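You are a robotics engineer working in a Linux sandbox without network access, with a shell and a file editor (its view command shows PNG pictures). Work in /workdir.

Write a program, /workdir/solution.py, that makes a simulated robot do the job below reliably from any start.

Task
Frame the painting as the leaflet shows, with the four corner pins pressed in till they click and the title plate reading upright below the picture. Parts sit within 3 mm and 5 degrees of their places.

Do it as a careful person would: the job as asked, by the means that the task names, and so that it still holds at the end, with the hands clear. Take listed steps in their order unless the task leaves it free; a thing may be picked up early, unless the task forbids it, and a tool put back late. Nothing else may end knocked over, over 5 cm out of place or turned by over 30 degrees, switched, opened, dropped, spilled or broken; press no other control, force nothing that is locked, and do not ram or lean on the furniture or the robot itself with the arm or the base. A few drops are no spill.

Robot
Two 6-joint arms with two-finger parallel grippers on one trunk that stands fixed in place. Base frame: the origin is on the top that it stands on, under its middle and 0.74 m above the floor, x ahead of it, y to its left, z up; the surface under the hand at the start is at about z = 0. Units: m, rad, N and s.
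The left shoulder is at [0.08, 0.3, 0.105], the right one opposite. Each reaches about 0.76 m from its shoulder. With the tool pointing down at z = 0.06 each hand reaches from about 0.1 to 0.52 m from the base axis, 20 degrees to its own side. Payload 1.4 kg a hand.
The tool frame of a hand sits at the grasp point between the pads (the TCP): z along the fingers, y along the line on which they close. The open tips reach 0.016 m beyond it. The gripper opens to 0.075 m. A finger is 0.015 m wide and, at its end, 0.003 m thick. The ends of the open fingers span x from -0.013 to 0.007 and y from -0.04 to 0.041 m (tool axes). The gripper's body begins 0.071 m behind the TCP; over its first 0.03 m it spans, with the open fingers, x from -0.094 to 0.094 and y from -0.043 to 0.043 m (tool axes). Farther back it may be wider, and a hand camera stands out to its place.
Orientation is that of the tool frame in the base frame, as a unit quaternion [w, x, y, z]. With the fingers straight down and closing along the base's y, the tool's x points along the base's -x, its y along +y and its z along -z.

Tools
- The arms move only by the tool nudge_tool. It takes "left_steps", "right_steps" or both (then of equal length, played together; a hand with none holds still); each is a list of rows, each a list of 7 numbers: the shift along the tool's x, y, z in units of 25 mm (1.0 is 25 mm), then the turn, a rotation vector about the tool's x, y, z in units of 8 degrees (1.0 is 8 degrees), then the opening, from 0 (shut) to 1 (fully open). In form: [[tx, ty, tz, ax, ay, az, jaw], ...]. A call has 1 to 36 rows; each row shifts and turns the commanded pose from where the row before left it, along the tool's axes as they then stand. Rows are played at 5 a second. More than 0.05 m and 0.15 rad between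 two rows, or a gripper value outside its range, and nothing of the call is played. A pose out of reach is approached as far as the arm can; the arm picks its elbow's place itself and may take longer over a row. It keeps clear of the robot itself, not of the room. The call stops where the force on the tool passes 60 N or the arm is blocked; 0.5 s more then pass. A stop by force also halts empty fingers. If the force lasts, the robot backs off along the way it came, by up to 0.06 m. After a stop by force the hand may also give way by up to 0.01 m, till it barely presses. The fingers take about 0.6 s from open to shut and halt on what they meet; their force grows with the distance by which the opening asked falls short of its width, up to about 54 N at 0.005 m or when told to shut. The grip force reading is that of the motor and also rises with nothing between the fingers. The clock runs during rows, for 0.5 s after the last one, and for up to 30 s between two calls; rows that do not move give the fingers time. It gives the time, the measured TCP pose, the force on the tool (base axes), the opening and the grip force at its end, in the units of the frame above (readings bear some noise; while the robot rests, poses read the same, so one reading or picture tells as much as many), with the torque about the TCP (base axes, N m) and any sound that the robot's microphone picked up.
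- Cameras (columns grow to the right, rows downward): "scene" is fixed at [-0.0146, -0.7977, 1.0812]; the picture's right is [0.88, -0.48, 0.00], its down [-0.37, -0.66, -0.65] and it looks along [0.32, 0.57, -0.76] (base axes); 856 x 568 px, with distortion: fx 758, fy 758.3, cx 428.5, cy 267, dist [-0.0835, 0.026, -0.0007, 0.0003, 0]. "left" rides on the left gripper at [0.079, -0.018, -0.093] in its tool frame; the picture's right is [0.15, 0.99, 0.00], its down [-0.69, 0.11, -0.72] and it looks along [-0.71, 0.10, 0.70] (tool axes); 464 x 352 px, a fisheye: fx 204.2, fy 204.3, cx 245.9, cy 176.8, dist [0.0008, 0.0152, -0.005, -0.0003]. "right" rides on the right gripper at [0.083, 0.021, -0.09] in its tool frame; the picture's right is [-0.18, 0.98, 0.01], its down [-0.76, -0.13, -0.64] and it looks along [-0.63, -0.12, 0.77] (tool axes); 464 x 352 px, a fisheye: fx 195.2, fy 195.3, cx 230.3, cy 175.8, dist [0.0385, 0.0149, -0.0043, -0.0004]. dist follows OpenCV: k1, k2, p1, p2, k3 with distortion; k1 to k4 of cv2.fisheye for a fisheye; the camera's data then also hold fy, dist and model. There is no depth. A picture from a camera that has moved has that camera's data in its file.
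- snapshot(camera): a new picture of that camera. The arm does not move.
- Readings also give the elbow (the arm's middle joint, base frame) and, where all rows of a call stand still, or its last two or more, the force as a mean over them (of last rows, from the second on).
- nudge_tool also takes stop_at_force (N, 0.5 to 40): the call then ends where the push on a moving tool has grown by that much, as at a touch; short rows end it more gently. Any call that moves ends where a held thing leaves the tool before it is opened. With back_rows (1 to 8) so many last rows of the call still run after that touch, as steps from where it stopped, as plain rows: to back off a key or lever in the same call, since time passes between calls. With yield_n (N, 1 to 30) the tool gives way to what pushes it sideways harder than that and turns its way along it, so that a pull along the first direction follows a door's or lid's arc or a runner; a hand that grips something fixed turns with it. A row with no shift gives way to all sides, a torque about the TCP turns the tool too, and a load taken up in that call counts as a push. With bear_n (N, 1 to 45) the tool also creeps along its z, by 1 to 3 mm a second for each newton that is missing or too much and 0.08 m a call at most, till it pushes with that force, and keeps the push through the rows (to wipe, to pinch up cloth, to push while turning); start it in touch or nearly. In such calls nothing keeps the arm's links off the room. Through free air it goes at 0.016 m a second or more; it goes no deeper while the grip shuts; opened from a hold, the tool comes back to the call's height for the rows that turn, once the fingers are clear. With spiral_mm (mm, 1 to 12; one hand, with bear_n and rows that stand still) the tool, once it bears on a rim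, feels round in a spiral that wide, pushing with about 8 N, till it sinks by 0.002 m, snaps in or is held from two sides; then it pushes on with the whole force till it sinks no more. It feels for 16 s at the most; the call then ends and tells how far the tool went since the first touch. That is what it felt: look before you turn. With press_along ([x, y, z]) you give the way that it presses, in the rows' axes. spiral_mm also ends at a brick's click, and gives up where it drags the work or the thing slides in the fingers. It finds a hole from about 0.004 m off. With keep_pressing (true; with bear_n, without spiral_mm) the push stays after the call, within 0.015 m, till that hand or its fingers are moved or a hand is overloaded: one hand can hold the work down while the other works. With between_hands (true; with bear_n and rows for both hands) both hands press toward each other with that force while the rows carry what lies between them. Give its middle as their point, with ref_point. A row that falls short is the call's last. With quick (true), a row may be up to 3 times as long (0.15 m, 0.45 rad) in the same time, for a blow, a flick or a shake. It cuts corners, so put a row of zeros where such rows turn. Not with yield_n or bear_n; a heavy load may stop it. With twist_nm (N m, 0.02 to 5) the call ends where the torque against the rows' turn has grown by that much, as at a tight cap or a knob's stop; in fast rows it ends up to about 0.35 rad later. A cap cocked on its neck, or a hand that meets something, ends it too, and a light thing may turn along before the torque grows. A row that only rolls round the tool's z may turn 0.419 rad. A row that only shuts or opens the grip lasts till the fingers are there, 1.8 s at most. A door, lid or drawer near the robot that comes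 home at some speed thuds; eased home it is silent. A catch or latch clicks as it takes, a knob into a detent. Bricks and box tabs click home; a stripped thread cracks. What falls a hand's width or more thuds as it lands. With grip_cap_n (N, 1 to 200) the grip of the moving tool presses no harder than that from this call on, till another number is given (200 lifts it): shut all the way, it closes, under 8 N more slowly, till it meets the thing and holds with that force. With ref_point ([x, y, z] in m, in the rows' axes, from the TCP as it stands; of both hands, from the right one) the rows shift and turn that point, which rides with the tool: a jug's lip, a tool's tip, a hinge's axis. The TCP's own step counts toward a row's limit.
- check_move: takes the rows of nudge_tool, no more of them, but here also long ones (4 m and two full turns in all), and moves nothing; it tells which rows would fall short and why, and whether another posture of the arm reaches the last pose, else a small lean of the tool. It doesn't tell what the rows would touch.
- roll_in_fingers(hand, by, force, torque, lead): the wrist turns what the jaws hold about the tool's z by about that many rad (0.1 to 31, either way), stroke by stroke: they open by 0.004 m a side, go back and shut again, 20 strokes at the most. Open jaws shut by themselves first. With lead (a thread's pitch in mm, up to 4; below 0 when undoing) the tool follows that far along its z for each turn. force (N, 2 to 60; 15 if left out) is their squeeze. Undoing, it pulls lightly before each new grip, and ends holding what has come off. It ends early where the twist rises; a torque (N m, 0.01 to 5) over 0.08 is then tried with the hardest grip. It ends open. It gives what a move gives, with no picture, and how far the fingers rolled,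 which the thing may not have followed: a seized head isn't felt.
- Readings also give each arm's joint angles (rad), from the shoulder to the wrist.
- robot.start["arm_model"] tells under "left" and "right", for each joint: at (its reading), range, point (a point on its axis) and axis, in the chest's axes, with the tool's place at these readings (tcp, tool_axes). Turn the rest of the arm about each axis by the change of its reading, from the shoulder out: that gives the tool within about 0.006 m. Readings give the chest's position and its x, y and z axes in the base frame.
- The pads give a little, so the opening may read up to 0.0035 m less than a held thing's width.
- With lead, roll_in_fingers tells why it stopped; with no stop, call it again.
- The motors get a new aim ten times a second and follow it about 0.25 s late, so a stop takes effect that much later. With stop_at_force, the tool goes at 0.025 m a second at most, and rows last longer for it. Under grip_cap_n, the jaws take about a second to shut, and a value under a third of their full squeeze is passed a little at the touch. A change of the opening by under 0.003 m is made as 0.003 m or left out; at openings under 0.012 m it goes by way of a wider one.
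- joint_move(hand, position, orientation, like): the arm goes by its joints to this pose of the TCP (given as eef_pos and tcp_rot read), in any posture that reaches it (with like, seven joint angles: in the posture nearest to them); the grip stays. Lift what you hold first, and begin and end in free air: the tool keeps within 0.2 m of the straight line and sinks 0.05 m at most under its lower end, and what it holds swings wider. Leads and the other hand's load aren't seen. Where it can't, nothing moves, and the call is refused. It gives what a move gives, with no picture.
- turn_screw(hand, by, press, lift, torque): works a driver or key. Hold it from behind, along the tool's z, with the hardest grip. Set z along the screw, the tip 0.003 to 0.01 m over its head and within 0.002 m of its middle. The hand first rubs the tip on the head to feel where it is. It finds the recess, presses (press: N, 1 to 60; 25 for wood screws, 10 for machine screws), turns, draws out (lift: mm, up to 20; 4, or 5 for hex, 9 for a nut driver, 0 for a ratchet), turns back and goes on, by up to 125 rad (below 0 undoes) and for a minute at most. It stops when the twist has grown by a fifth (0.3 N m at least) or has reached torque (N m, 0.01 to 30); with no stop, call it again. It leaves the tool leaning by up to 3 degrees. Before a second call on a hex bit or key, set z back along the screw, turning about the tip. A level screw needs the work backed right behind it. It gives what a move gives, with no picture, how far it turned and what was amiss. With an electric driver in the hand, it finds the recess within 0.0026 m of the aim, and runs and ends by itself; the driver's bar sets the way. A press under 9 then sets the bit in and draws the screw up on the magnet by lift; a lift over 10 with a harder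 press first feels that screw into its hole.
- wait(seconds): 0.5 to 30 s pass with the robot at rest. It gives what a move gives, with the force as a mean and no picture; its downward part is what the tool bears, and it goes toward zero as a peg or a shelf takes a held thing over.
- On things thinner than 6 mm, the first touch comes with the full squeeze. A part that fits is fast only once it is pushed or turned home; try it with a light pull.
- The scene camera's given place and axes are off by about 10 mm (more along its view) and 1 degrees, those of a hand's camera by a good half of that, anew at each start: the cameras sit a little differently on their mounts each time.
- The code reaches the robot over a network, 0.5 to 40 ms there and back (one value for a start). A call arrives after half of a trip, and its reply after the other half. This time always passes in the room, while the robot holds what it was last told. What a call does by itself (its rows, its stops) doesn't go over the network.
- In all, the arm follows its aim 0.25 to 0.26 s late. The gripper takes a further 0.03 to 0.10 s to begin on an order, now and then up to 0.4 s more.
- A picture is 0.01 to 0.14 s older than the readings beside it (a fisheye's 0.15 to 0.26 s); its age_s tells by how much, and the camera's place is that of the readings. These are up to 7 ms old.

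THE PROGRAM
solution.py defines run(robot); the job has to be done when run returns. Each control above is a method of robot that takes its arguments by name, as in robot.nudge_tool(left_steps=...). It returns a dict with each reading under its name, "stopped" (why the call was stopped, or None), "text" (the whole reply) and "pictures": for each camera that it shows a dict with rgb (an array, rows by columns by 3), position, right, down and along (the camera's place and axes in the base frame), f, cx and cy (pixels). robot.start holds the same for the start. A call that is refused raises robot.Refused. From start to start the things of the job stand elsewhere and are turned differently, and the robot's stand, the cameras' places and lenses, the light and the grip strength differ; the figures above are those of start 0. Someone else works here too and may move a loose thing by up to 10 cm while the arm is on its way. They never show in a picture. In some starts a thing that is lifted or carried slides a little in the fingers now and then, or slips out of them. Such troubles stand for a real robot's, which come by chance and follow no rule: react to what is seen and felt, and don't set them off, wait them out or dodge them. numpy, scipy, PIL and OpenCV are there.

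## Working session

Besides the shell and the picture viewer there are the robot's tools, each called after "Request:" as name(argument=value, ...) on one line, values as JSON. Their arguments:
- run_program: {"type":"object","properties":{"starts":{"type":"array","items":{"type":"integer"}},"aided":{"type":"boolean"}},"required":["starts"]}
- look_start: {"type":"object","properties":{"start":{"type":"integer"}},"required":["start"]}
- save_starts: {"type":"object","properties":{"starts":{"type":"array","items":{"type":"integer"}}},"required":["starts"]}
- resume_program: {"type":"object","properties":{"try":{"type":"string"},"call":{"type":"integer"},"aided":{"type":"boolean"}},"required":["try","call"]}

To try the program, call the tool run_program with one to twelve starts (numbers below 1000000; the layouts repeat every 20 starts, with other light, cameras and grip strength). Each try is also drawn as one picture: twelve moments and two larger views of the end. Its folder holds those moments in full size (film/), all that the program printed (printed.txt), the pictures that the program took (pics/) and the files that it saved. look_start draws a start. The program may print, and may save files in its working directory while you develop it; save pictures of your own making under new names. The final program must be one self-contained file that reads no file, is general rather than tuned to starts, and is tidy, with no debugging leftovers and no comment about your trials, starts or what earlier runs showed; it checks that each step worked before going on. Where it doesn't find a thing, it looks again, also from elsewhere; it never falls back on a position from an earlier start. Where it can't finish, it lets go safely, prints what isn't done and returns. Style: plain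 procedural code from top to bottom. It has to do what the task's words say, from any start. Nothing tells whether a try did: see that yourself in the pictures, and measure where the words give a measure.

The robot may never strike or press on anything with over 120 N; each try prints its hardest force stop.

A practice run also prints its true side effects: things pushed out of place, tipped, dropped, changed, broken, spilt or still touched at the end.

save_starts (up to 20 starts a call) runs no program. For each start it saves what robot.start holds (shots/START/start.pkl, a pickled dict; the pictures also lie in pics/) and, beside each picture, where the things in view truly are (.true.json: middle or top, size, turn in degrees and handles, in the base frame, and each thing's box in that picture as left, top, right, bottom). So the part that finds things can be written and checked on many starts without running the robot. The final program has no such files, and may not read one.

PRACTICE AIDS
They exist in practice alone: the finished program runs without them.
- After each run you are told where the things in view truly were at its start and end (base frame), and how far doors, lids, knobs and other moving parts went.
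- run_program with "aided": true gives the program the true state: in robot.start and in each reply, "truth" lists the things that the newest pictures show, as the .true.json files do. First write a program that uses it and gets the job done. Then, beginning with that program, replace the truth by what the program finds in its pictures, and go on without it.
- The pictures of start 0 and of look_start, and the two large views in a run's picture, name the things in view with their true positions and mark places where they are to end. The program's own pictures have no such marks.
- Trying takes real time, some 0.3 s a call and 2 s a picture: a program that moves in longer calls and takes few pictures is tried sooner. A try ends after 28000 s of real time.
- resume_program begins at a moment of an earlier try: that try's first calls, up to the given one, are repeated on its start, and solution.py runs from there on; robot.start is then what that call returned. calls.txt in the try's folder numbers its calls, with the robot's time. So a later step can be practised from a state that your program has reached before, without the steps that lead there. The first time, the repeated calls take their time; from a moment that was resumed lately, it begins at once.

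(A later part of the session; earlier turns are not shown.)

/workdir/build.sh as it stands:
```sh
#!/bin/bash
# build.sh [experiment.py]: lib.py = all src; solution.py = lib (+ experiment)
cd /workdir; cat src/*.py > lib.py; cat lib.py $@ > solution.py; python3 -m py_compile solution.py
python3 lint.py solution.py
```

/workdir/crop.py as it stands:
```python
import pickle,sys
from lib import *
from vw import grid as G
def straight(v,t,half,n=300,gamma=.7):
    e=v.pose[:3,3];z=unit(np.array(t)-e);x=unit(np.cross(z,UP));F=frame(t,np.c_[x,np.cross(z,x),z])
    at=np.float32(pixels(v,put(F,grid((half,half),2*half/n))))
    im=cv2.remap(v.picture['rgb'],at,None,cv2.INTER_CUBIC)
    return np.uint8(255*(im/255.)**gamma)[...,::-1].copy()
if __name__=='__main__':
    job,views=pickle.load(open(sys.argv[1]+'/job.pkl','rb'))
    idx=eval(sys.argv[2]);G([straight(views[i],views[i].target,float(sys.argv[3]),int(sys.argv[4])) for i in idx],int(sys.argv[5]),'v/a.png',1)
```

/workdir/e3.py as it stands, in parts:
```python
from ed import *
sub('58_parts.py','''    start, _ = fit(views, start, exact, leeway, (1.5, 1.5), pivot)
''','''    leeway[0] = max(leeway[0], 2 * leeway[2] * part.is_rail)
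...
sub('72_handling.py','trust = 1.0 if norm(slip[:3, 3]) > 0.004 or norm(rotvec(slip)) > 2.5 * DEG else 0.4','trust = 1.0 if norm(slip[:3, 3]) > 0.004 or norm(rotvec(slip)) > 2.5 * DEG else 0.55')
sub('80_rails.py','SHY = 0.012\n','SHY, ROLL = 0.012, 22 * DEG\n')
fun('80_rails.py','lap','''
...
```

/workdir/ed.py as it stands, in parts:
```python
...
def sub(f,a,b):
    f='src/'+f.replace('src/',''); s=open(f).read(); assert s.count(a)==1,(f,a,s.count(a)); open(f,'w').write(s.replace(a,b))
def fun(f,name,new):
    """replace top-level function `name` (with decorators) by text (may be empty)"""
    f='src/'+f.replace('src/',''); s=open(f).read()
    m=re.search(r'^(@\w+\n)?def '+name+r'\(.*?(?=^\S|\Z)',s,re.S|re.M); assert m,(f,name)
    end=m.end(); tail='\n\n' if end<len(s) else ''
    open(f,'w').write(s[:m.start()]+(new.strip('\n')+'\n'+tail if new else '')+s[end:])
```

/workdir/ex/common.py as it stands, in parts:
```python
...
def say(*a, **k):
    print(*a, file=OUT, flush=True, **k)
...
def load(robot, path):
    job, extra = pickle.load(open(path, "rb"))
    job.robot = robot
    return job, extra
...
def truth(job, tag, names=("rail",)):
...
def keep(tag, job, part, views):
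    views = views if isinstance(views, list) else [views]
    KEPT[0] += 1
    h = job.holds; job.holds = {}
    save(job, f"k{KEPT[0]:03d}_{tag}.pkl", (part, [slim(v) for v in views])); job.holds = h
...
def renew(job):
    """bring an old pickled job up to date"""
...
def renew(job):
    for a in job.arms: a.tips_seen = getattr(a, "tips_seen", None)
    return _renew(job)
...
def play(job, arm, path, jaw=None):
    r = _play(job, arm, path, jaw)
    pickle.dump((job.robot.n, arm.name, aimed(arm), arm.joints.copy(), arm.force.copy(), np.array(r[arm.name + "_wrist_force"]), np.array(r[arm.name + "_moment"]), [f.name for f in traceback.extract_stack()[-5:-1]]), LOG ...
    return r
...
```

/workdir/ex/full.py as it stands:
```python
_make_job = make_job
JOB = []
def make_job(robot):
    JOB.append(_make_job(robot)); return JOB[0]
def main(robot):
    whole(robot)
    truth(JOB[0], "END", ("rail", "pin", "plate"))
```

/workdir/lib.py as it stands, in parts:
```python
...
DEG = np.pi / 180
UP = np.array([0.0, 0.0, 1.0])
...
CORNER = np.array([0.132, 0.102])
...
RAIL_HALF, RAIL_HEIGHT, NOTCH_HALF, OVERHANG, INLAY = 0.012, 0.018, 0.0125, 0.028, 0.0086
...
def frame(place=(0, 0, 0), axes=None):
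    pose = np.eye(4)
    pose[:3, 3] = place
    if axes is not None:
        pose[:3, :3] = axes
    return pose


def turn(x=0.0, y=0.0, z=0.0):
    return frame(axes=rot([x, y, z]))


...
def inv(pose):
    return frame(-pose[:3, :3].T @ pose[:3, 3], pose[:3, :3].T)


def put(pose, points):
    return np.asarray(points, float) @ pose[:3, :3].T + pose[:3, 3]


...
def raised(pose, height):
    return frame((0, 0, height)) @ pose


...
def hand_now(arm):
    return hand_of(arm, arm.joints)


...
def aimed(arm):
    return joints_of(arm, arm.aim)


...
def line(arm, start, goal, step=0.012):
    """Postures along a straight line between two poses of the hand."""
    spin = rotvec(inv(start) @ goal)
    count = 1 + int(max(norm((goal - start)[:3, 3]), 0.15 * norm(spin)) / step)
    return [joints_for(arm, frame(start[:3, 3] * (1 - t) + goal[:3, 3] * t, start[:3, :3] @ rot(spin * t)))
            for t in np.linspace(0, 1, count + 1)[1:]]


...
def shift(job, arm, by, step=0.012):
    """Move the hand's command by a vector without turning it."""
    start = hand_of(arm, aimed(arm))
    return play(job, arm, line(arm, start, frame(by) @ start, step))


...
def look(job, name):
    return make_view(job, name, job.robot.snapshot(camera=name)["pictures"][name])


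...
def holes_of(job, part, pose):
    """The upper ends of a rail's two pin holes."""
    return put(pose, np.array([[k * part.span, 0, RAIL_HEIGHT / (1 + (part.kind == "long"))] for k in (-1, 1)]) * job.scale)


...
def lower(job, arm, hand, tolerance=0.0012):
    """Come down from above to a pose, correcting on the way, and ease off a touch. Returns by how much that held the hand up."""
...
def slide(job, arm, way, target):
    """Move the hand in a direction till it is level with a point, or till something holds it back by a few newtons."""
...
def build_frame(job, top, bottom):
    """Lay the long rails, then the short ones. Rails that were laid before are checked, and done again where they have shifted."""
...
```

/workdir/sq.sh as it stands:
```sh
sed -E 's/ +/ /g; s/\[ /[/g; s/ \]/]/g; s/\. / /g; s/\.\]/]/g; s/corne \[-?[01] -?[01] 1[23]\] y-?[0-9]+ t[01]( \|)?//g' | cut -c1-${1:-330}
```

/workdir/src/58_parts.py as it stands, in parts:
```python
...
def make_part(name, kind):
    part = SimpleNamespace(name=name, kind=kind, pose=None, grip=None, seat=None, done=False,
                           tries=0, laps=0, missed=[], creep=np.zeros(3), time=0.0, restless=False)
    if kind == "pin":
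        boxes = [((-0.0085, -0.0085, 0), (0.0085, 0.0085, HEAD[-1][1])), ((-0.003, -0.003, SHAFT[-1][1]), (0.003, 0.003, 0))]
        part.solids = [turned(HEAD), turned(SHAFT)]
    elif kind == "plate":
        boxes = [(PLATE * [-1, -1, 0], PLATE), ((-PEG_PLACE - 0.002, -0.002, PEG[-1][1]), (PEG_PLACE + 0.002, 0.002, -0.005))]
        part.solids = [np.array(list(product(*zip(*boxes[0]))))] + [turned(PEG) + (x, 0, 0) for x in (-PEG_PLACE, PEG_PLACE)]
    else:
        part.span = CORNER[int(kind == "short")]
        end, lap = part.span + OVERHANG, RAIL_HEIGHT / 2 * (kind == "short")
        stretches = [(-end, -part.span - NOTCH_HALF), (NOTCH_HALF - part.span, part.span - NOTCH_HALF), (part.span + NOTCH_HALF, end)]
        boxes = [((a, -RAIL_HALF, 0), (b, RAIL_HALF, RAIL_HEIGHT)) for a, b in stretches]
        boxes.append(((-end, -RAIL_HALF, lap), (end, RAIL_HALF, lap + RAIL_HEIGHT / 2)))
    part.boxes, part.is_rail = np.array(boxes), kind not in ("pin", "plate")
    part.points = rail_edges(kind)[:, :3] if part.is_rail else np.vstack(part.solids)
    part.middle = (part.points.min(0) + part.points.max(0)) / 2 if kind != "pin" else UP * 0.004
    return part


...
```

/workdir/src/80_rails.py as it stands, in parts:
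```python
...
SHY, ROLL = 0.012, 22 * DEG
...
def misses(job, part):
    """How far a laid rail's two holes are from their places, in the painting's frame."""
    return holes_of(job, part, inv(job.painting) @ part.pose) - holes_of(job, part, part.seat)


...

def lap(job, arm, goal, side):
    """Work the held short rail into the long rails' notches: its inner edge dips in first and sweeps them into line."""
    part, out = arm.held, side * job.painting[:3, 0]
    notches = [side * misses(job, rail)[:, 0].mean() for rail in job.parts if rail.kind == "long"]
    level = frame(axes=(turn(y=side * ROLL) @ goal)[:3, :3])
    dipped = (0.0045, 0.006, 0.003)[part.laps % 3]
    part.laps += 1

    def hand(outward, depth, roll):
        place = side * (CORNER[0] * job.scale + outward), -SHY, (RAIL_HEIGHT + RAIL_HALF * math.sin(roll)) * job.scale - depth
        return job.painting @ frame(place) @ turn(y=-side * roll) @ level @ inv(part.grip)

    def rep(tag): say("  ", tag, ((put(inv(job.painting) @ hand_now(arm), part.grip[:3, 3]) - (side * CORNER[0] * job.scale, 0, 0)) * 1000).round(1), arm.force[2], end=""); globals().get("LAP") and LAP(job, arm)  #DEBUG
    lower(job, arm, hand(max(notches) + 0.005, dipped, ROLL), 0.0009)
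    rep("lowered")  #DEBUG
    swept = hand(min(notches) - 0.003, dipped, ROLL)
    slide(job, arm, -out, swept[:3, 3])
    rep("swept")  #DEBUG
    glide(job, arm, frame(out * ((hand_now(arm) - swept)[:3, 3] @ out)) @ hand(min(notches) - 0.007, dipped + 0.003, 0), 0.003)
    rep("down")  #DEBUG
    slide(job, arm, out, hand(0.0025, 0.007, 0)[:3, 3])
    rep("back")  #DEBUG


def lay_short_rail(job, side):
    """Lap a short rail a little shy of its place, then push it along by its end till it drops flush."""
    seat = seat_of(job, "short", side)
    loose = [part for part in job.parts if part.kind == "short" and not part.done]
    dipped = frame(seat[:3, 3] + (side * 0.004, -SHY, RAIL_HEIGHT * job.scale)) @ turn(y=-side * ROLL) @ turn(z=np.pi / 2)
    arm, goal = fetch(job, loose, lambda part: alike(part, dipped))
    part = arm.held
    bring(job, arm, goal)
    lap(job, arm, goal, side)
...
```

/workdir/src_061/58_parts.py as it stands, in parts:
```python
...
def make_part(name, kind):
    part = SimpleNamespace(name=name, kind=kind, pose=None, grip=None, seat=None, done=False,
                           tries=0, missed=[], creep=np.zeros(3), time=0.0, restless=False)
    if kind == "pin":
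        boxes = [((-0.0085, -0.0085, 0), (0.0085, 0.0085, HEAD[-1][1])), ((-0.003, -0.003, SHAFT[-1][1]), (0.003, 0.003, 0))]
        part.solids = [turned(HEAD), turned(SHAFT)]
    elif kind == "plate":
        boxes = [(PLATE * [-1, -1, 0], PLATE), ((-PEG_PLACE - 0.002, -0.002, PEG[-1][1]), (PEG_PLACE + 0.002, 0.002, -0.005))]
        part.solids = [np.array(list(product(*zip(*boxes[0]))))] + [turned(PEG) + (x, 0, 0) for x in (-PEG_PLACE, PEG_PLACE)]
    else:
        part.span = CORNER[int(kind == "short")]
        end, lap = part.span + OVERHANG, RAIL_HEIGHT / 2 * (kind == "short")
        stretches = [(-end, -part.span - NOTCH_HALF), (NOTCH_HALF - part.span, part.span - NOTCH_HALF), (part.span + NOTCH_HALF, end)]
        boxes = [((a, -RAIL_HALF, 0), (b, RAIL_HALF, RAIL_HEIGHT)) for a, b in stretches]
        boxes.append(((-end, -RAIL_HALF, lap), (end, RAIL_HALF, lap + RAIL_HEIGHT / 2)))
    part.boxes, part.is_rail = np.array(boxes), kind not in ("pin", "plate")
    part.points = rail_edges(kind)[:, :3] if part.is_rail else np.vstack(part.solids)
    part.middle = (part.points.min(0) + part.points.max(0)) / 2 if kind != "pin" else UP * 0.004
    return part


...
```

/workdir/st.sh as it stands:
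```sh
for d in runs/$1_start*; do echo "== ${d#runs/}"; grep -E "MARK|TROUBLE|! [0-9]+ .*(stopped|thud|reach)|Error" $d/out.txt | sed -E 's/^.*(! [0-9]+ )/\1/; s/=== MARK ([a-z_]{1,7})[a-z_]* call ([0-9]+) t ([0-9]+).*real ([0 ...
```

```bash
cd /workdir; cat runs/$(ls runs | tail -1)/out.txt | bash sq.sh 200 | tail -n +11
```

```text
plan short rail [-0.163 -0.202 -0.013] (3.2, True)
take short rail left score 0.84 [-6.93 1.06 0.03] [-0.04 -0.02 0.24] cost 3.2 [-0 -0 -1]
 down [-0.51 -0.06 -0.25] [0.05 -0.21 -0.02] 0 0.0 opening 0.0225 0.0233 [-0.57 -0.23 -0.5] [0.18 -0.21 -0.08]
 in hand 0.77 [-1.7 0.14 -0.46] [-0.18 0.49 -0.15] 0.0225
 lowered [-5.1 -12.6 16.9] 0.46
 T paint [1 -0 1] drill [1 1 9] y0 t0 | long [-0 -0 9] y0 t0 | short [0 2 9] y0 t0 | short [-0 -19 27] y-1 t22
 swept [3.6 -11.7 15.9] -0.97
 T paint [1 -0 1] drill [3 1 9] y0 t0 | long [5 -0 9] y-1 t0 | short [2 1 9] y-1 t0 | short [8 -18 25] y-1 t24
 down [7.1 -10.4 12.3] -1.25
 T paint [1 -0 1] drill [7 1 9] y0 t0 | long [5 -0 9] y-1 t0 | short [4 1 9] y0 t0 | short [8 -16 24] y0 t2
 back [-2.6 -11.9 12.8] -1.75
 T paint [1 -0 1] drill [1 1 9] y0 t0 | long [5 -0 9] y-1 t0 | short [2 1 9] y-2 t0 | short [-0 -17 24] y0 t2
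 see short rail False [[-4.6, 185.6, 13.4], [-1.0, -209.6, 12.3]]
 T paint [1 -0 -2] drill [0 1 9] y0 t0 | long [6 -0 9] y-1 t0 | short [2 -0 9] y-2 t0 | short [-0 -16 21] y0 t3
TROUBLE the short rail does not lie as it should
=== MARK x call 697 t 1705.8 real 146 cpu 27
clear short rail [-0.129 -0.016 0.01] 2.3
take short rail left score 0.76 [-5.23 -2.76 -0.54] [3.18 0.67 0.14] cost 2.3 [0.03 -0 -1]
 down [-0.44 0.06 1.56] [-0.12 0.15 -0.14] 1 0.0 opening 0.0225 0.0233 [-0.29 0.29 1.55] [-0.02 0.1 -0.37]
 in hand 0.86 [1.58 0.05 0.51] [-0.38 -0.28 -0.07] 0.0225
 see long rail True [[5.8, 0.6, -0.0], [5.8, -0.0, -0.1]]
 T paint [-0 1 1] drill [-0 0 9] y0 t0 | long [5 -0 9] y-1 t0 | short [2 0 9] y-2 t0
 see long rail True [[0.4, 0.4, -0.0], [0.4, 0.9, 0.0]]
 T paint [2 -1 0] drill [-1 0 9] y0 t0 | long [6 -0 9] y-1 t0 | short [2 -0 9] y-2 t0
 see short rail True [[-0.4, 0.0, -0.7], [4.3, -0.0, -1.2]]
 T paint [0 -0 -0] drill [-1 0 9] y0 t0 | long [5 -0 9] y-1 t0 | short [2 -0 9] y-2 t0
plan short rail [-0.16 -0.205 -0.013] (3.2, True)
take short rail left score 0.83 [-5.53 -2.11 0.01] [0.02 -0 0.39] cost 3.2 [0 0 -1]
 down [-0.07 0.24 1.11] [-0.21 0.05 0.15] 2 0.0 opening 0.0225 0.0233 [-0.05 -0.28 0.61] [0.15 0 0.03]
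 in hand 0.74 [-0.98 0.55 7.25] [-0.31 -2.38 -0.18] 0.0222
 lowered [-5.4 -12.4 16.9] 0.36
 T paint [1 0 0] drill [-0 0 9] y0 t0 | long [5 -0 9] y-1 t0 | short [2 0 9] y-2 t0 | short [-0 -18 28] y-1 t21
 swept [7.1 -10.5 17.4] -1.04
 T paint [1 0 0] drill [7 1 9] y-1 t0 | long [8 0 9] y-1 t0 | short [6 1 9] y-1 t0 | short [12 -16 28] y-1 t23
 down [12.2 -10.7 10.3] 0.47
 T paint [1 0 0] drill [14 1 9] y-1 t0 | long [8 0 9] y-1 t0 | short [9 1 9] y1 t0 | short [14 -16 22] y0 t2
 back [-2.2 -12.4 9.4] 0.28
 T paint [1 0 0] drill [2 -0 9] y0 t0 | long [4 1 9] y-1 t0 | short [3 1 9] y-1 t0 | short [1 -17 22] y1 t3
 see short rail True [[2.4, -16.9, 6.8], [-1.8, -17.2, 15.3]]
 T paint [-2 0 -1] drill [2 -0 9] y0 t0 | long [4 1 9] y-1 t0 | short [3 1 9] y-1 t0 | short [1 -17 21] y1 t3
TROUBLE the short rail does not drop into the notches
=== MARK x call 778 t 1869.8 real 285 cpu 56
```

```bash
cd /workdir && cat > ex/r2.py <<'E'
CALL = 611
def LAP(job, arm):
    part = arm.held; p = inv(job.painting) @ hand_now(arm) @ part.grip
    h = holes_of(job, part, p @ frame(-UP * RAIL_HEIGHT * job.scale)) * 1000; h[:, :2] -= np.sign(h[:, :2]) * CORNER * job.scale * 1000
    say(h.round(1).tolist(), round(math.asin(p[2, 1]) / DEG, 1), arm.force.round()); truth(job, "")
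    keep("lap", job, part, look(job, arm.name))
_glide = glide
def glide(job, arm, goal, step=0.012):
    if step != 0.003: return _glide(job, arm, goal, step)
    lag = aimed(arm) - arm.joints
    path = [joints + lag for joints in line(arm, hand_now(arm), goal, step)]
    for i in range(0, len(path), 4):
        play(job, arm, path[i:i + 4]); LAP(job, arm)
def main(robot):
    job, _ = load(robot, "/workdir/runs/061_start55/m611.pkl"); renew(job)
    top, bottom = sorted([p for p in job.parts if p.kind == "long"], key=lambda p: p.drilled)
    try: return build_frame(job, top, bottom)
    except Trouble as t: say("TROUBLE", t)
E
./build.sh ex/common.py ex/r2.py
```

```text
(no output)
```

Request:
resume_program(try="061_start55", call=611, aided=true)

```text
start 55: the program ran to its end; ended at 1717 s after 107 calls; force stops 0; side effects: none; picture: runs/065_start55/film.png
truly, at the start (base frame, m): drilled frame rail middle [0.502, 0.576, 0.008], turned -5.0 degrees; long frame rail middle [0.429, 0.517, 0.008], turned 176.0 degrees; short frame rail middle [0.398, 0.076, 0.008], turned 171.0 degrees; short frame rail middle [0.22, -0.12, 0.007], turned 143.0 degrees; title plate middle [0.432, 0.476, 0.008], turned 3.0 degrees; corner pin middle [0.524, 0.116, 0.008], turned 173.0 degrees; corner pin middle [0.557, 0.047, 0.008], turned 5.0 degrees; corner pin middle [0.429, -0.117, 0.008], turned -153.0 degrees; mounted painting middle [0.412, 0.297, 0.006], turned -94.0 degrees; framing board middle [0.412, 0.297, 0.012], turned -94.0 degrees
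truly, at the end (base frame, m): drilled frame rail middle [0.314, 0.304, 0.017], turned -94.0 degrees; long frame rail middle [0.51, 0.286, 0.017], turned 85.0 degrees; short frame rail middle [0.402, 0.168, 0.017], turned 175.0 degrees; short frame rail middle [0.406, 0.425, 0.029], turned -4.0 degrees; title plate middle [0.432, 0.476, 0.008], turned 3.0 degrees; corner pin middle [0.17, 0.029, 0.004], turned -147.0 degrees; corner pin middle [0.54, 0.05, 0.008], turned 93.0 degrees; corner pin middle [0.459, -0.096, 0.008], turned 118.0 degrees; corner pin middle [0.4, 0.137, 0.008], turned -50.0 degrees; mounted painting middle [0.412, 0.297, 0.006], turned -94.0 degrees; framing board middle [0.412, 0.297, 0.012], turned -94.0 degrees; framing leaflet middle [0.675, 0.276, 0.124], turned -94.0 degrees
```

```bash
cd /workdir; cat runs/$(ls runs | tail -1)/out.txt | bash sq.sh 200 | tail -n +11
```

```text
plan short rail [-0.162 -0.205 -0.013] (3.2, True)
take short rail left score 0.85 [-6.55 0.02 0.02] [-0.04 -0 0.2] cost 3.2 [-0 -0 -1]
 down [0.56 0.46 0.92] [0.09 -0 -0.04] 2 0.0 opening 0.0225 0.0233 [-0.11 0.1 0.55] [0.13 -0.11 -0.09]
 in hand 0.77 [-0.95 0.26 0.23] [-0.24 -0.02 0.03] 0.0225
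 lowered [-5 -11.5 17.7] -0.63[[-4.5, -11.5, 16.9], [-5.6, -11.5, 18.5]] -22.2 [-4 -0 -1]
 T paint [1 -0 1] drill [-0 0 9] y0 t0 | long [0 -0 9] y0 t0 | short [-1 1 9] y-1 t0 | short [-0 -17 28] y-1 t22
 swept [3.2 -10.5 16.4] -1.02[[4.3, -10.5, 15.5], [2.2, -10.5, 17.3]] -23.2 [-0 2 -1]
 T paint [1 -0 1] drill [2 1 9] y0 t0 | long [4 -0 9] y0 t0 | short [3 1 9] y-1 t0 | short [8 -16 27] y-1 t24
[[4.9, -11.0, 15.6], [4.0, -11.0, 16.2]] -19.2 [-3 -0 -2]
 T paint [1 -0 1] drill [5 1 9] y-1 t0 | long [4 -0 9] y-1 t0 | short [3 1 9] y0 t0 | short [9 -16 27] y-1 t20
[[6.8, -10.7, 16.4], [5.3, -10.7, 16.6]] -14.7 [-5 -0 -2]
 T paint [1 -0 1] drill [6 1 9] y0 t0 | long [4 -0 9] y-1 t0 | short [4 1 9] y0 t0 | short [11 -16 28] y-1 t15
[[6.7, -11.0, 15.9], [5.5, -11.0, 14.5]] -10.5 [-5 -1 -2]
 T paint [1 -0 1] drill [7 1 9] y0 t0 | long [4 -0 9] y0 t0 | short [4 1 9] y0 t0 | short [10 -16 26] y-1 t11
[[7.3, -11.0, 13.7], [7.2, -11.0, 13.0]] -6.0 [-6 -1 -2]
 T paint [1 -0 1] drill [7 1 9] y0 t0 | long [4 -0 9] y0 t0 | short [4 1 9] y0 t0 | short [10 -16 25] y-1 t7
[[7.6, -10.8, 13.5], [7.9, -10.8, 11.4]] -1.5 [-6 -1 -1]
 T paint [1 -0 1] drill [8 1 9] y0 t0 | long [4 -0 9] y0 t0 | short [4 1 9] y0 t0 | short [9 -16 24] y0 t3
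[[8.3, -10.7, 12.9], [8.3, -10.7, 11.5]] -0.3 [-6 -2 -1]
 T paint [1 -0 1] drill [8 1 9] y0 t0 | long [4 -0 9] y0 t0 | short [4 1 9] y1 t0 | short [9 -15 24] y-1 t2
 down [8.3 -10.7 12.2] -1.29[[8.3, -10.7, 12.9], [8.3, -10.7, 11.5]] -0.3 [-6 -2 -1]
 T paint [1 -0 1] drill [8 1 9] y0 t0 | long [4 -0 9] y0 t0 | short [4 1 9] y1 t0 | short [9 -15 24] y-1 t2
 back [-2 -11.9 11.7] -0.5[[-3.5, -11.9, 12.2], [-0.6, -11.8, 11.2]] 1.1 [-2 -2 -0]
 T paint [1 -0 1] drill [1 1 9] y0 t0 | long [3 -0 9] y-1 t0 | short [2 1 9] y-1 t0 | short [-0 -16 24] y0 t2
 see short rail False [[-3.8, 185.7, 12.2], [-1.0, -209.6, 11.2]]
 T paint [1 -0 -2] drill [0 1 9] y0 t0 | long [4 -0 9] y-1 t0 | short [2 -0 9] y-1 t0 | short [1 -15 21] y0 t3
TROUBLE the short rail does not lie as it should
```

```bash
cd /workdir && cat > e4.py <<'E'
from ed import *
sub('58_parts.py','tries=0, laps=0, missed','tries=0, missed')
fun('80_rails.py','lap','''
def lap(job, arm, goal, side):
    """Work the held short rail into the long rails' notches: its inner edge feels its way in first and sweeps them into line."""
    part, out, height_error = arm.held, side * job.painting[:3, 0], 0.0
    notches = [side * misses(job, rail)[:, 0].mean() for rail in job.parts if rail.kind == "long"]
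    level = frame(axes=(turn(y=side * ROLL) @ goal)[:3, :3])

    def hand(outward, depth, roll):
        place = side * (CORNER[0] * job.scale + outward), -SHY, (RAIL_HEIGHT + RAIL_HALF * math.sin(roll)) * job.scale - depth + height_error
        return job.painting @ frame(place) @ turn(y=-side * roll) @ level @ inv(part.grip)

    def rep(tag): say("  ", tag, ((put(inv(job.painting) @ hand_now(arm), part.grip[:3, 3]) - (side * CORNER[0] * job.scale, 0, 0)) * 1000).round(1), round(arm.force[2]), end=""); globals().get("LAP") and LAP(job, arm)  #DEBUG
    touching = hand(max(notches) + 0.005, 0.0085, ROLL)
    lower(job, arm, raised(touching, 0.004), 0.0009)
    for _ in range(9):
        if arm.force[2] < 4.5 and (hand_now(arm) - touching)[2, 3] > -0.0045:
            shift(job, arm, UP * -0.0015)
    height_error = min((hand_now(arm) - touching)[2, 3], 0.002)
    rep("felt")  #DEBUG
    say(round(height_error * 1000, 1), end="")  #DEBUG
    swept = hand(min(notches) - 0.003, 0.005, ROLL)
    slide(job, arm, UP, swept[:3, 3])
    slide(job, arm, -out, swept[:3, 3])
    rep("swept")  #DEBUG
    ahead = frame(out * ((hand_now(arm) - swept)[:3, 3] @ out))
    glide(job, arm, ahead @ hand(min(notches) - 0.0055, 0.0075, ROLL / 2), 0.003)
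    glide(job, arm, ahead @ hand(min(notches) - 0.007, 0.0085, 0), 0.003)
    rep("down")  #DEBUG
    slide(job, arm, UP, hand(0, 0.0075, 0)[:3, 3])
    slide(job, arm, out, hand(0.0025, 0.0075, 0)[:3, 3])
    rep("back")  #DEBUG
''')
E
python3 e4.py; sed -i 's/if step != 0.003: return _glide(job, arm, goal, step)/r = _glide(job, arm, goal, step); step == .003 and LAP(job, arm); return r/; /keep("lap"/d' ex/r2.py; ./build.sh ex/common.py ex/r2.py
```

```text
(no output)
```

Request:
resume_program(try="061_start55", call=611, aided=true)

```text
start 55: the program ran to its end; ended at 1757 s after 113 calls; force stops 0; side effects: none; picture: runs/066_start55/film.png
truly, at the start (base frame, m): drilled frame rail middle [0.502, 0.576, 0.008], turned -5.0 degrees; long frame rail middle [0.429, 0.517, 0.008], turned 176.0 degrees; short frame rail middle [0.398, 0.076, 0.008], turned 171.0 degrees; short frame rail middle [0.22, -0.12, 0.007], turned 143.0 degrees; title plate middle [0.432, 0.476, 0.008], turned 3.0 degrees; corner pin middle [0.524, 0.116, 0.008], turned 173.0 degrees; corner pin middle [0.557, 0.047, 0.008], turned 5.0 degrees; corner pin middle [0.429, -0.117, 0.008], turned -153.0 degrees; mounted painting middle [0.412, 0.297, 0.006], turned -94.0 degrees; framing board middle [0.412, 0.297, 0.012], turned -94.0 degrees
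truly, at the end (base frame, m): drilled frame rail middle [0.314, 0.305, 0.017], turned -94.0 degrees; long frame rail middle [0.511, 0.29, 0.017], turned 86.0 degrees; short frame rail middle [0.403, 0.17, 0.017], turned 176.0 degrees; short frame rail middle [0.422, 0.425, 0.017], turned -4.0 degrees; title plate middle [0.432, 0.476, 0.008], turned 3.0 degrees; corner pin middle [0.17, 0.029, 0.004], turned -147.0 degrees; corner pin middle [0.54, 0.05, 0.008], turned 93.0 degrees; corner pin middle [0.459, -0.095, 0.008], turned 118.0 degrees; corner pin middle [0.399, 0.137, 0.008], turned -50.0 degrees; mounted painting middle [0.412, 0.297, 0.006], turned -94.0 degrees; framing board middle [0.412, 0.297, 0.012], turned -94.0 degrees; framing leaflet middle [0.675, 0.276, 0.124], turned -94.0 degrees
```

```bash
cd /workdir; cat runs/$(ls runs | tail -1)/out.txt | bash sq.sh 200 | tail -n +11
```

```text
plan short rail [-0.164 -0.205 -0.013] (3.2, True)
take short rail left score 0.82 [-5.35 0.95 0.01] [-0.03 -0.01 0.09] cost 3.2 [-0 -0 -1]
 down [0.38 -0.12 1.25] [0.23 0.37 0.13] 2 0.0 opening 0.0225 0.0233 [0.67 -0.81 1.05] [0.21 0.3 0.36]
 in hand 0.79 [-1.9 0.18 -0.07] [-0.2 0.07 -0.08] 0.0225
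 felt [-7.3 -13.3 11.2] 6[[-7.3, -13.3, 9.9], [-7.3, -13.3, 12.5]] -22.8 [2 -2 6]
 T paint [0 -0 0] drill [-0 0 9] y0 t0 | long [0 -0 9] y0 t0 | short [-1 1 9] y-1 t0 | short [-1 -16 22] y-1 t23
-2.1 swept [2.9 -9.1 14.6] 0[[4.0, -9.1, 13.7], [1.7, -9.1, 15.5]] -23.5 [6 2 -0]
 T paint [0 -0 0] drill [3 1 9] y0 t0 | long [3 -0 9] y0 t0 | short [3 0 9] y-1 t0 | short [7 -13 24] y-1 t24
[[4.4, -12.1, 13.5], [6.5, -12.0, 11.4]] -11.4 [-2 0 -1]
 T paint [0 -0 0] drill [7 0 9] y0 t0 | long [3 -0 9] y0 t0 | short [4 1 9] y0 t0 | short [8 -16 24] y0 t12
[[6.7, -12.7, 7.5], [8.2, -12.7, 7.6]] -0.3 [-5 -1 -1]
 T paint [0 -0 0] drill [8 0 9] y0 t0 | long [5 -0 9] y0 t0 | short [5 1 9] y0 t0 | short [8 -16 19] y0 t1
 down [7.5 -12.7 7.6] -1[[6.7, -12.7, 7.5], [8.2, -12.7, 7.6]] -0.3 [-5 -1 -1]
 T paint [0 -0 0] drill [8 0 9] y0 t0 | long [5 -0 9] y0 t0 | short [5 1 9] y0 t0 | short [8 -16 19] y0 t1
 back [-2.6 -13.8 7.2] -1[[-3.1, -13.8, 6.8], [-2.0, -13.8, 7.5]] 1.6 [-6 -3 -1]
 T paint [0 -0 0] drill [-0 0 9] y0 t0 | long [-1 -1 9] y0 t0 | short [-1 1 9] y0 t0 | short [-0 -16 19] y0 t2
 see short rail True [[-0.0, -16.6, 7.1], [-0.6, -16.7, 7.7]]
 T paint [1 -0 -2] drill [-1 0 9] y0 t0 | long [-0 -1 9] y0 t0 | short [-1 0 9] y0 t0 | short [-0 -16 18] y0 t0
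 poke left [0.09 0.15 -0.98] [0.49 0.85 0.17] [0.2 0.5 -0.1] [-2.93 -2.08 -0.54]
 see short rail True [[-0.2, 0.7, -0.9], [-0.6, 0.7, -1.1]]
 T paint [2 2 -0] drill [0 0 9] y0 t0 | long [-1 0 9] y0 t0 | short [-1 2 9] y0 t0 | short [-1 -1 9] y0 t0
```

```bash
cd /workdir && ./build.sh ex/common.py ex/full.py
```

```text
UNDEFINED LAP in rep
```

Request:
run_program(starts=[60,41,49,75,36,66], aided=true)

```text
start 60: the program ran to its end; ended at 1968 s after 837 calls; force stops 0; side effects: none; picture: runs/067_start60/film.png
truly, at the start (base frame, m): drilled frame rail middle [0.428, 0.081, 0.024], turned -178.0 degrees; long frame rail middle [0.326, 0.29, 0.012], turned 3.0 degrees; short frame rail middle [0.409, -0.163, 0.012], turned -178.0 degrees; short frame rail middle [0.238, -0.25, 0.012], turned -176.0 degrees; title plate middle [0.517, 0.224, 0.011], turned -162.0 degrees; corner pin middle [0.63, -0.213, 0.008], turned 0.0 degrees; corner pin middle [0.333, -0.391, 0.008], turned -36.0 degrees; corner pin middle [0.561, -0.347, 0.012], turned -5.0 degrees; corner pin middle [0.474, -0.374, 0.008], turned 55.0 degrees; mounted painting middle [0.403, 0.046, 0.01], turned -88.0 degrees; framing board middle [0.403, 0.046, 0.016], turned -88.0 degrees; framing leaflet middle [0.673, 0.054, 0.132], turned -89.0 degrees
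truly, at the end (base frame, m): drilled frame rail middle [0.306, 0.044, 0.021], turned 92.0 degrees; long frame rail middle [0.5, 0.051, 0.021], turned 92.0 degrees; short frame rail middle [0.407, -0.078, 0.021], turned -178.0 degrees; short frame rail middle [0.398, 0.173, 0.021], turned 2.0 degrees; title plate middle [0.305, 0.385, 0.011], turned -155.0 degrees; corner pin middle [0.738, -0.201, 0.008], turned -152.0 degrees; corner pin middle [0.495, 0.176, 0.024], turned 75.0 degrees; corner pin middle [0.301, 0.169, 0.024], turned -168.0 degrees; corner pin middle [0.31, -0.082, 0.023], turned 157.0 degrees; mounted painting middle [0.403, 0.047, 0.01], turned -88.0 degrees
Stopped because the corner pin lies where no hand can get at it. Not in place: title plate, corner pin.

start 41: the program ran to its end; ended at 1500 s after 706 calls; force stops 0; side effects: none; picture: runs/067_start41/film.png
truly, at the start (base frame, m): drilled frame rail middle [0.265, 0.232, 0.004], turned 1.0 degrees; long frame rail middle [0.363, 0.164, 0.004], turned 173.0 degrees; short frame rail middle [0.38, -0.28, 0.004], turned -177.0 degrees; short frame rail middle [0.247, -0.47, 0.004], turned -99.0 degrees; title plate middle [0.268, 0.334, 0.002], turned 152.0 degrees; corner pin middle [0.484, -0.4, 0.004], turned -91.0 degrees; corner pin middle [0.351, -0.36, 0.004], turned 117.0 degrees; corner pin middle [0.516, -0.466, 0.004], turned -80.0 degrees; corner pin middle [0.344, -0.488, 0.004], turned -178.0 degrees; framing board middle [0.371, -0.074, 0.008], turned -87.0 degrees; mounted painting middle [0.371, -0.074, 0.002], turned -87.0 degrees; framing leaflet middle [0.634, -0.062, 0.116], turned -87.0 degrees
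truly, at the end (base frame, m): drilled frame rail middle [0.276, -0.078, 0.013], turned -87.0 degrees; long frame rail middle [0.467, -0.069, 0.013], turned 93.0 degrees; short frame rail middle [0.365, 0.05, 0.013], turned -177.0 degrees; short frame rail middle [0.378, -0.198, 0.013], turned 3.0 degrees; title plate middle [0.276, -0.078, 0.022], turned -88.0 degrees; corner pin middle [0.473, -0.193, 0.015], turned -48.0 degrees; corner pin middle [0.269, 0.045, 0.015], turned 51.0 degrees; corner pin middle [0.282, -0.203, 0.015], turned 142.0 degrees; framing board middle [0.371, -0.074, 0.008], turned -87.0 degrees; mounted painting middle [0.371, -0.074, 0.002], turned -87.0 degrees; book middle [0.551, 0.749, 0.247], turned -87.0 degrees

start 49: the program ran to its end; ended at 1991 s after 838 calls; force stops 0; side effects: none; picture: runs/067_start49/film.png
truly, at the start (base frame, m): drilled frame rail middle [0.383, 0.301, 0.01], turned 170.0 degrees; long frame rail middle [0.389, 0.21, 0.01], turned 177.0 degrees; short frame rail middle [0.369, -0.232, 0.01], turned 177.0 degrees; short frame rail middle [0.46, -0.347, 0.01], turned -179.0 degrees; title plate middle [0.435, 0.359, 0.012], turned -18.0 degrees; corner pin middle [0.378, -0.42, 0.009], turned -75.0 degrees; corner pin middle [0.233, -0.378, 0.009], turned -103.0 degrees; corner pin middle [0.573, -0.413, 0.006], turned -171.0 degrees; corner pin middle [0.256, -0.189, 0.009], turned -94.0 degrees; framing board middle [0.379, -0.016, 0.014], turned -93.0 degrees; mounted painting middle [0.379, -0.016, 0.007], turned -93.0 degrees; framing leaflet middle [0.642, -0.028, 0.125], turned -93.0 degrees
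truly, at the end (base frame, m): drilled frame rail middle [0.279, -0.008, 0.019], turned 88.0 degrees; long frame rail middle [0.481, -0.015, 0.019], turned 88.0 degrees; short frame rail middle [0.375, -0.142, 0.019], turned 178.0 degrees; short frame rail middle [0.384, 0.119, 0.019], turned 178.0 degrees; title plate middle [0.436, 0.363, 0.012], turned -18.0 degrees; corner pin middle [0.274, -0.138, 0.022], turned -44.0 degrees; corner pin middle [0.284, 0.122, 0.022], turned 151.0 degrees; corner pin middle [0.485, 0.115, 0.022], turned 98.0 degrees; corner pin middle [0.109, 0.208, 0.005], turned 20.0 degrees; framing board middle [0.38, -0.012, 0.014], turned -92.0 degrees; mounted painting middle [0.38, -0.012, 0.007], turned -92.0 degrees
Stopped because the corner pin could not be picked up. Not in place: title plate, corner pin.

start 75: the program ran to its end; ended at 1474 s after 714 calls; force stops 0; side effects: none; picture: runs/067_start75/film.png
truly, at the start (base frame, m): drilled frame rail middle [0.502, 0.576, 0.008], turned -5.0 degrees; long frame rail middle [0.429, 0.517, 0.008], turned 176.0 degrees; short frame rail middle [0.398, 0.076, 0.008], turned 171.0 degrees; short frame rail middle [0.219, -0.121, 0.007], turned 143.0 degrees; title plate middle [0.432, 0.476, 0.008], turned 3.0 degrees; corner pin middle [0.524, 0.116, 0.008], turned 173.0 degrees; corner pin middle [0.557, 0.047, 0.008], turned 5.0 degrees; corner pin middle [0.429, -0.117, 0.008], turned -152.0 degrees; corner pin middle [0.24, 0.098, 0.008], turned -140.0 degrees; mounted painting middle [0.412, 0.297, 0.006], turned -94.0 degrees; framing board middle [0.412, 0.297, 0.012], turned -94.0 degrees
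truly, at the end (base frame, m): drilled frame rail middle [0.317, 0.305, 0.017], turned 85.0 degrees; long frame rail middle [0.513, 0.289, 0.017], turned 85.0 degrees; short frame rail middle [0.405, 0.17, 0.017], turned 175.0 degrees; short frame rail middle [0.426, 0.423, 0.017], turned 175.0 degrees; title plate middle [0.317, 0.305, 0.026], turned -94.0 degrees; corner pin middle [0.502, 0.162, 0.02], turned -136.0 degrees; corner pin middle [0.327, 0.431, 0.02], turned 176.0 degrees; corner pin middle [0.306, 0.178, 0.02], turned -142.0 degrees; corner pin middle [0.523, 0.415, 0.02], turned 74.0 degrees; mounted painting middle [0.415, 0.297, 0.006], turned -95.0 degrees; framing board middle [0.412, 0.297, 0.012], turned -94.0 degrees; framing leaflet middle [0.675, 0.276, 0.124], turned -94.0 degrees

start 36: the program ran to its end; ended at 1556 s after 746 calls; force stops 0; side effects: none; picture: runs/067_start36/film.png
truly, at the start (base frame, m): drilled frame rail middle [0.476, 0.31, 0.006], turned 180.0 degrees; long frame rail middle [0.375, 0.231, 0.006], turned -178.0 degrees; short frame rail middle [0.396, -0.248, 0.006], turned -180.0 degrees; short frame rail middle [0.442, -0.318, 0.006], turned 3.0 degrees; title plate middle [0.343, 0.361, 0.008], turned 147.0 degrees; corner pin middle [0.276, -0.328, 0.005], turned -36.0 degrees; corner pin middle [0.529, -0.183, 0.005], turned 106.0 degrees; corner pin middle [0.661, -0.389, 0.002], turned 12.0 degrees; corner pin middle [0.318, -0.438, 0.005], turned -17.0 degrees; framing board middle [0.407, -0.017, 0.01], turned -85.0 degrees; mounted painting middle [0.407, -0.017, 0.004], turned -85.0 degrees; framing leaflet middle [0.67, 0.004, 0.119], turned -85.0 degrees
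truly, at the end (base frame, m): drilled frame rail middle [0.309, -0.027, 0.015], turned 95.0 degrees; long frame rail middle [0.509, -0.008, 0.015], turned 95.0 degrees; short frame rail middle [0.421, -0.147, 0.015], turned -174.0 degrees; short frame rail middle [0.397, 0.112, 0.015], turned 5.0 degrees; title plate middle [0.309, -0.027, 0.024], turned -85.0 degrees; corner pin middle [0.321, -0.157, 0.018], turned 145.0 degrees; corner pin middle [0.296, 0.103, 0.018], turned -157.0 degrees; corner pin middle [0.521, -0.138, 0.018], turned 130.0 degrees; corner pin middle [0.497, 0.122, 0.018], turned 126.0 degrees; framing board middle [0.408, -0.017, 0.01], turned -85.0 degrees; mounted painting middle [0.409, -0.017, 0.004], turned -85.0 degrees

start 66: the program ran to its end; ended at 1512 s after 743 calls; force stops 0; side effects: none; picture: runs/067_start66/film.png
truly, at the start (base frame, m): drilled frame rail middle [0.353, 0.298, 0.004], turned 5.0 degrees; long frame rail middle [0.376, 0.23, 0.004], turned -168.0 degrees; short frame rail middle [0.309, -0.257, 0.004], turned 1.0 degrees; short frame rail middle [0.276, -0.416, 0.004], turned -113.0 degrees; title plate middle [0.297, 0.347, 0.004], turned 167.0 degrees; corner pin middle [0.57, -0.47, 0.0], turned -83.0 degrees; corner pin middle [0.632, -0.389, 0.0], turned 169.0 degrees; corner pin middle [0.441, -0.304, 0.003], turned -18.0 degrees; corner pin middle [0.382, -0.318, 0.003], turned 18.0 degrees; mounted painting middle [0.394, -0.005, 0.002], turned -84.0 degrees; framing board middle [0.394, -0.005, 0.008], turned -84.0 degrees; framing leaflet middle [0.657, 0.023, 0.119], turned -84.0 degrees
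truly, at the end (base frame, m): drilled frame rail middle [0.296, -0.015, 0.013], turned -84.0 degrees; long frame rail middle [0.493, 0.006, 0.013], turned 96.0 degrees; short frame rail middle [0.381, 0.123, 0.013], turned 6.0 degrees; short frame rail middle [0.408, -0.132, 0.013], turned 6.0 degrees; title plate middle [0.296, -0.016, 0.022], turned -85.0 degrees; corner pin middle [0.31, -0.142, 0.016], turned -58.0 degrees; corner pin middle [0.506, -0.121, 0.016], turned 113.0 degrees; corner pin middle [0.283, 0.112, 0.016], turned -110.0 degrees; corner pin middle [0.479, 0.133, 0.016], turned 125.0 degrees; framing board middle [0.394, -0.005, 0.008], turned -84.0 degrees
```

```bash
cd /workdir; bash st.sh $(ls runs | tail -1 | cut -c1-3)
```

```text
== 067_start36
calibra@43;find_al@65;clear_t@96;sort_lo@102;build_f@329;set_pin@402;set_pin@510;set_pin@575;set_pin@676;set_pla@742;withdra@745;
t 1555.8 real 1315 cpu 131
 T END paint [-1 0 -3] drill [1 -0 9] y0 t0 | long [0 -0 9] y0 t0 | short [1 -0 9] y1 t0 | short [0 0 9] y0 t0 | title [1 -0 18] y0 t0 |    
== 067_start41
calibra@43;find_al@66;clear_t@75;sort_lo@80;build_f@299;set_pin@395;set_pin@493;set_pin@557;set_pin@654;set_pla@702;withdra@705;
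t 1500.5 real 1310 cpu 124
 T END paint [-2 -1 -2] drill [-1 1 9] y0 t0 | long [-0 0 9] y0 t0 | short [-0 0 9] y0 t0 | short [0 1 9] y0 t0 | title [-1 1 18] y-1 t0 | [-0 0 11] y39 t0 | [0 -0 11] y-42 t0 | [0 0 11] y-41 t0 | 
== 067_start49
calibra@43;find_al@65;clear_t@95;calibra@138;sort_lo@143;build_f@396;set_pin@501;set_pin@607;set_pin@758;T:corner pin could not be picked up;set_pin@835;T:corner pin could not be picked up;set_pin@835;T:corner pin could not be picked up;set_pin@835;T:corner pin could not be picked up;set_pin@835;T:corner pin could not be picked up;set_pin@835;T:corner pin could not be picked up;set_pin@835;T:corner pin could not be picked up;set_pin@835;T:corner pin could not be picked up;set_pin@835;T:corner pin could not be picked up;set_pin@835;T:corner pin could not be picked up;set_pin@835;T:corner pin could not be picked up;set_pin@835;T:corner pin could not be picked up;set_pin@835;T:corner pin could not be picked up;set_pin@835;T:corner pin could not be picked up;set_pin@835;T:corner pin could not be picked up;set_pin@835;withdra@837;
t 1991.3 real 1901 cpu 652
 T END paint [1 -1 -0] drill [-1 -0 9] y0 t0 | long [-0 0 9] y0 t0 | short [-0 -1 9] y0 t0 | short [-1 -1 9] y0 t0 |   
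Stopped because the corner pin could not be picked up. Not in place: title plate, corner pin.
== 067_start60
calibra@45;find_al@68;clear_t@121;calibra@163;sort_lo@168;build_f@384;set_pin@448;set_pin@540;! 553 (right hand): the held thing left the tool;set_pin@637;T:corner pin lies where no hand can get at it;set_pin@763;T:corner pin lies where no hand can get at it;set_pin@767;T:corner pin lies where no hand can get at it;set_pin@771;T:corner pin lies where no hand can get at it;set_pin@775;T:corner pin lies where no hand can get at it;set_pin@779;T:corner pin lies where no hand can get at it;set_pin@783;T:corner pin lies where no hand can get at it;set_pin@787;T:corner pin lies where no hand can get at it;set_pin@791;T:corner pin lies where no hand can get at it;set_pin@795;T:corner pin lies where no hand can get at it;set_pin@799;T:corner pin lies where no hand can get at it;set_pin@803;T:corner pin lies where no hand can get at it;set_pin@807;T:corner pin lies where no hand can get at it;set_pin@811;T:corner pin lies where no hand can get at it;set_pin@815;T:corner pin lies where no hand can get at it;set_pin@833;withdra@836;
t 1967.9 real 1547 cpu 402
 T END paint [-1 2 -2] drill [0 -0 9] y0 t0 | long [-1 0 9] y0 t0 | short [-0 0 9] y0 t0 | short [-1 -1 9] y0 t0 |   [1 0 11] y-25 t0
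Stopped because the corner pin lies where no hand can get at it. Not in place: title plate, corner pin.
== 067_start66
calibra@43;find_al@65;clear_t@78;sort_lo@83;build_f@280;set_pin@364;set_pin@455;set_pin@537;set_pin@640;set_pla@739;withdra@742;
t 1512.0 real 1198 cpu 147
== 067_start75
calibra@43;find_al@65;clear_t@83;sort_lo@87;build_f@323;set_pin@389;set_pin@469;set_pin@579;set_pin@663;set_pla@710;withdra@713;
t 1473.8 real 1232 cpu 147
 T END paint [-1 0 -2] drill [0 0 9] y0 t0 | long [-0 -0 9] y0 t0 | short [-0 0 9] y0 t0 | short [1 1 9] y0 t0 | title [0 0 18] y1 t0 |    
```

```bash
cd /workdir && cat > t77.py <<'E'
from data import *
import sys
last=None
for f in sorted(glob.glob(f'runs/{sys.argv[1]}/k*_again.pkl')):
    job,(part,vs)=pickle.load(open(f,'rb'))
    if part.kind=='pin':
        i=[p is part for p in job.parts if p.kind=='pin'].index(True); s=(i,(part.pose[:2,3]*100).round().tolist())
        if s!=last or len(sys.argv)>2: print(f[-14:-10],round(job.time),i,round(part.score,2),(part.pose[:2,3]*1000).round(),round(math.atan2(part.pose[1,2],part.pose[0,2])/DEG),end=' | ')
        last=s
print()
E
python3 t77.py 067_start60; python3 t77.py 067_start49; for s in 60 49; do grep -E "creep|clear|not at|plan corner|MARK" runs/067_start$s/out.txt | sed 's/real.*//; s/=== MARK//; s/corner //' | bash sq.sh 80 | head -48 | tr '\n' ';'; echo; done
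```

```text
k001 174 0 0.92 [ 328. -389.] 143 | k003 183 1 0.92 [ 628. -207.] 91 | k005 192 2 0.92 [ 477. -378.] -38 | k007 200 3 0.9 [ 559. -350.] -91 | k043 959 0 0.92 [ 328. -390.] 144 | k047 1002 0 0.92 [ 222. -206.] 78 | k053 1144 2 0.92 [ 476. -379.] -35 | k060 1238 2 0.93 [ 162. -423.] 48 | k066 1343 1 0.92 [ 631. -208.] 88 | k070 1384 1 0.92 [ 632. -219.] 84 | k073 1421 1 0.91 [ 698. -195.] 109 | k075 1460 1 0.92 [ 714. -192.] 115 | k077 1537 1 0.92 [ 722. -188.] 109 | k078 1541 1 0.92 [ 727. -189.] 116 | k080 1617 1 0.58 [363.  -8.] 175 | k081 1624 1 0.44 [367.  -9.] -178 | k082 1631 1 0.73 [ 355. -125.] -39 | k083 1637 1 0.07 [ 366. -131.] -39 | k084 1645 1 0.92 [ 733. -199.] 119 | k086 1667 1 0.76 [ 737. -204.] 128 | k113 1952 1 0.92 [ 735. -196.] 117 | 
k001 162 0 0.79 [ 265. -266.] 76 | k002 166 0 0.81 [ 275. -254.] 78 | k003 171 1 0.89 [ 567. -371.] 100 | k005 180 2 0.83 [ 264. -165.] 84 | k006 187 3 0.88 [ 381. -417.] 103 | k007 193 2 0.82 [ 262. -165.] 84 | k012 357 0 0.85 [ 276. -254.] 78 | k039 883 2 0.91 [ 302. -488.] 16 | k043 941 2 0.32 [183.   7.] 111 | k044 998 0 0.85 [ 273. -253.] 76 | k045 1022 0 0.81 [ 273. -255.] 77 | k049 1180 1 0.92 [ 567. -370.] 100 | k053 1242 1 0.92 [173. 104.] 56 | k054 1247 1 0.92 [177. 103.] 55 | k059 1379 2 0.54 [294. -46.] -98 | k060 1387 2 0.7 [519. 151.] 1 | k061 1411 2 0.22 [521. 139.] 1 | k062 1459 3 0.89 [ 380. -415.] 102 | k068 1577 3 0.83 [ 385. -411.] 104 | k070 1611 3 0.92 [ 198. -506.] 86 | k076 1786 2 0.46 [414. 389.] -87 | k077 1858 2 0.49 [316. 104.] 8 | k078 1866 2 0.69 [ 263. -182.] -39 | k079 1883 2 0.09 [ 271. -186.] -38 | k080 1919 2 0.39 [288. -48.] 100 | 
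 calibrate call 45 t 85.0 ; find_all call 68 t 148.2 ; creep [0 -0 -0] 4.3; creep [0 0.1 0] 4.4; creep [0.2 -0.1 0] 4.4;clear long rail [-0.034 0.026 0.004] 2.8;clear title plate [-0.177 0.12 -0.001] 5.2; clear_the_way call 121 t 289.5 ; calibrate call 163 t 375.2 ; sort_long_rails call 168 t 402.7 ; build_frame call 384 t 817.9 ;plan pin [0.399 0.147 -0.001] (8.6, True); set_pin call 448 t 947.0 ; creep [0.1 0.2 -0] 4.3;plan pin [0.431 -0.086 -0.005] (7.9, False); creep [-0 -0 0] 4.3;plan pin [0.246 -0.19 -0.004] (5.7, True); set_pin call 540 t 1133.6 ; creep [-0.1 0.2 0] 4.3;plan pin [0.424 0.062 -0.004] (8.2, False); creep [0 -0.1 0] 4.3;plan pin [0.426 0.064 -0.004] (8.2, False); creep [0.1 -0.1 0] 4.3;plan pin [0.461 -0.254 -0.005] (5.4, True); set_pin call 637 t 1332.2 ; creep [-0.4 0 0] 4.3;plan pin [0.263 0.221 -0.005] (11.5, False); creep [-0.1 -0.1 0] 4.6;plan pin [0.272 0.222 -0.004] (9.9, False); not at its place pin 0.05; creep [0.1 -0.1 0] 7.7;plan pin [0.251 0.29 -0.005] None; creep [0.4 0.2 0] 4.4;plan pin [0.247 0.306 -0.004] None; not at its place pin 0.15; creep [-0.4 0.2 0] 4.3;plan pin [0.245 0.318 -0.004] None; not at its place pin 0.35;plan pin [0.053 -0.035 0.012] (5.0, True); not at its place pin 0.44; creep [5.9 -3.5 -0] 7.3; not at its place pin 0.07; creep [0.3 0.2 0] 7.9;plan pin [0.254 0.324 -0.005] None; set_pin call 763 t 1644.8 ; creep [0.1 -0.3 0] 4.5;plan pin [0.261 0.328 -0.004] None; set_pin call 767 t 1667.0 ;
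 calibrate call 43 t 86.3 ; find_all call 65 t 139.5 ; creep [0.3 0.5 0] 4.7; creep [-0 0.1 -0] 4.4;clear pin [0.15 -0.108 -0.001] 2.8; clear_the_way call 95 t 236.1 ; calibrate call 138 t 322.4 ; sort_long_rails call 143 t 344.5 ; build_frame call 396 t 867.9 ; creep [0 0.1 0] 4.3;plan pin [0.473 -0.057 -0.005] (7.5, False); not at its place pin 0.32;plan pin [0.242 -0.096 -0.001] (10.4, True); set_pin call 501 t 1118.8 ; creep [0 -0.1 0] 4.4;plan pin [0.348 0.203 -0.005] (8.2, False); creep [0 -0 0] 4.4;plan pin [-0.112 -0.207 -0.005] (5.1, True); set_pin call 607 t 1366.6 ; not at its place pin 0.54; creep [0.5 -3.1 -0] 7.9;plan pin [-0.171 0.133 -0.001] (8.2, False); not at its place pin 0.22;plan pin [0.396 0.02 -0.001] (9.5, False); creep [0.1 -0.1 0] 4.4;plan pin [0.396 0.02 -0.001] (10.4, False);plan pin [0.396 0.02 -0.001] (11.9, False); creep [0.1 0.1 -0] 4.3;plan pin [0.499 -0.158 -0.005] (5.0, True); set_pin call 758 t 1720.7 ; not at its place pin 0.46; not at its place pin 0.49; creep [2.3 -1.2 -0] 7.7;plan pin [0.174 -0.105 -0.003] (6.1, True); not at its place pin 0.09; not at its place pin 0.39; set_pin call 835 t 1959.1 ; set_pin call 835 t 1959.1 ; set_pin call 835 t 1959.1 ; set_pin call 835 t 1959.1 ; set_pin call 835 t 1959.1 ; set_pin call 835 t 1959.1 ; set_pin call 835 t 1959.1 ; set_pin call 835 t 1959.1 ; set_pin call 835 t 1959.1 ; set_pin call 835 t 1959.1 ; set_pin call 835 t 1959.1 ; set_pin call 835 t 1959.1 ;
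```

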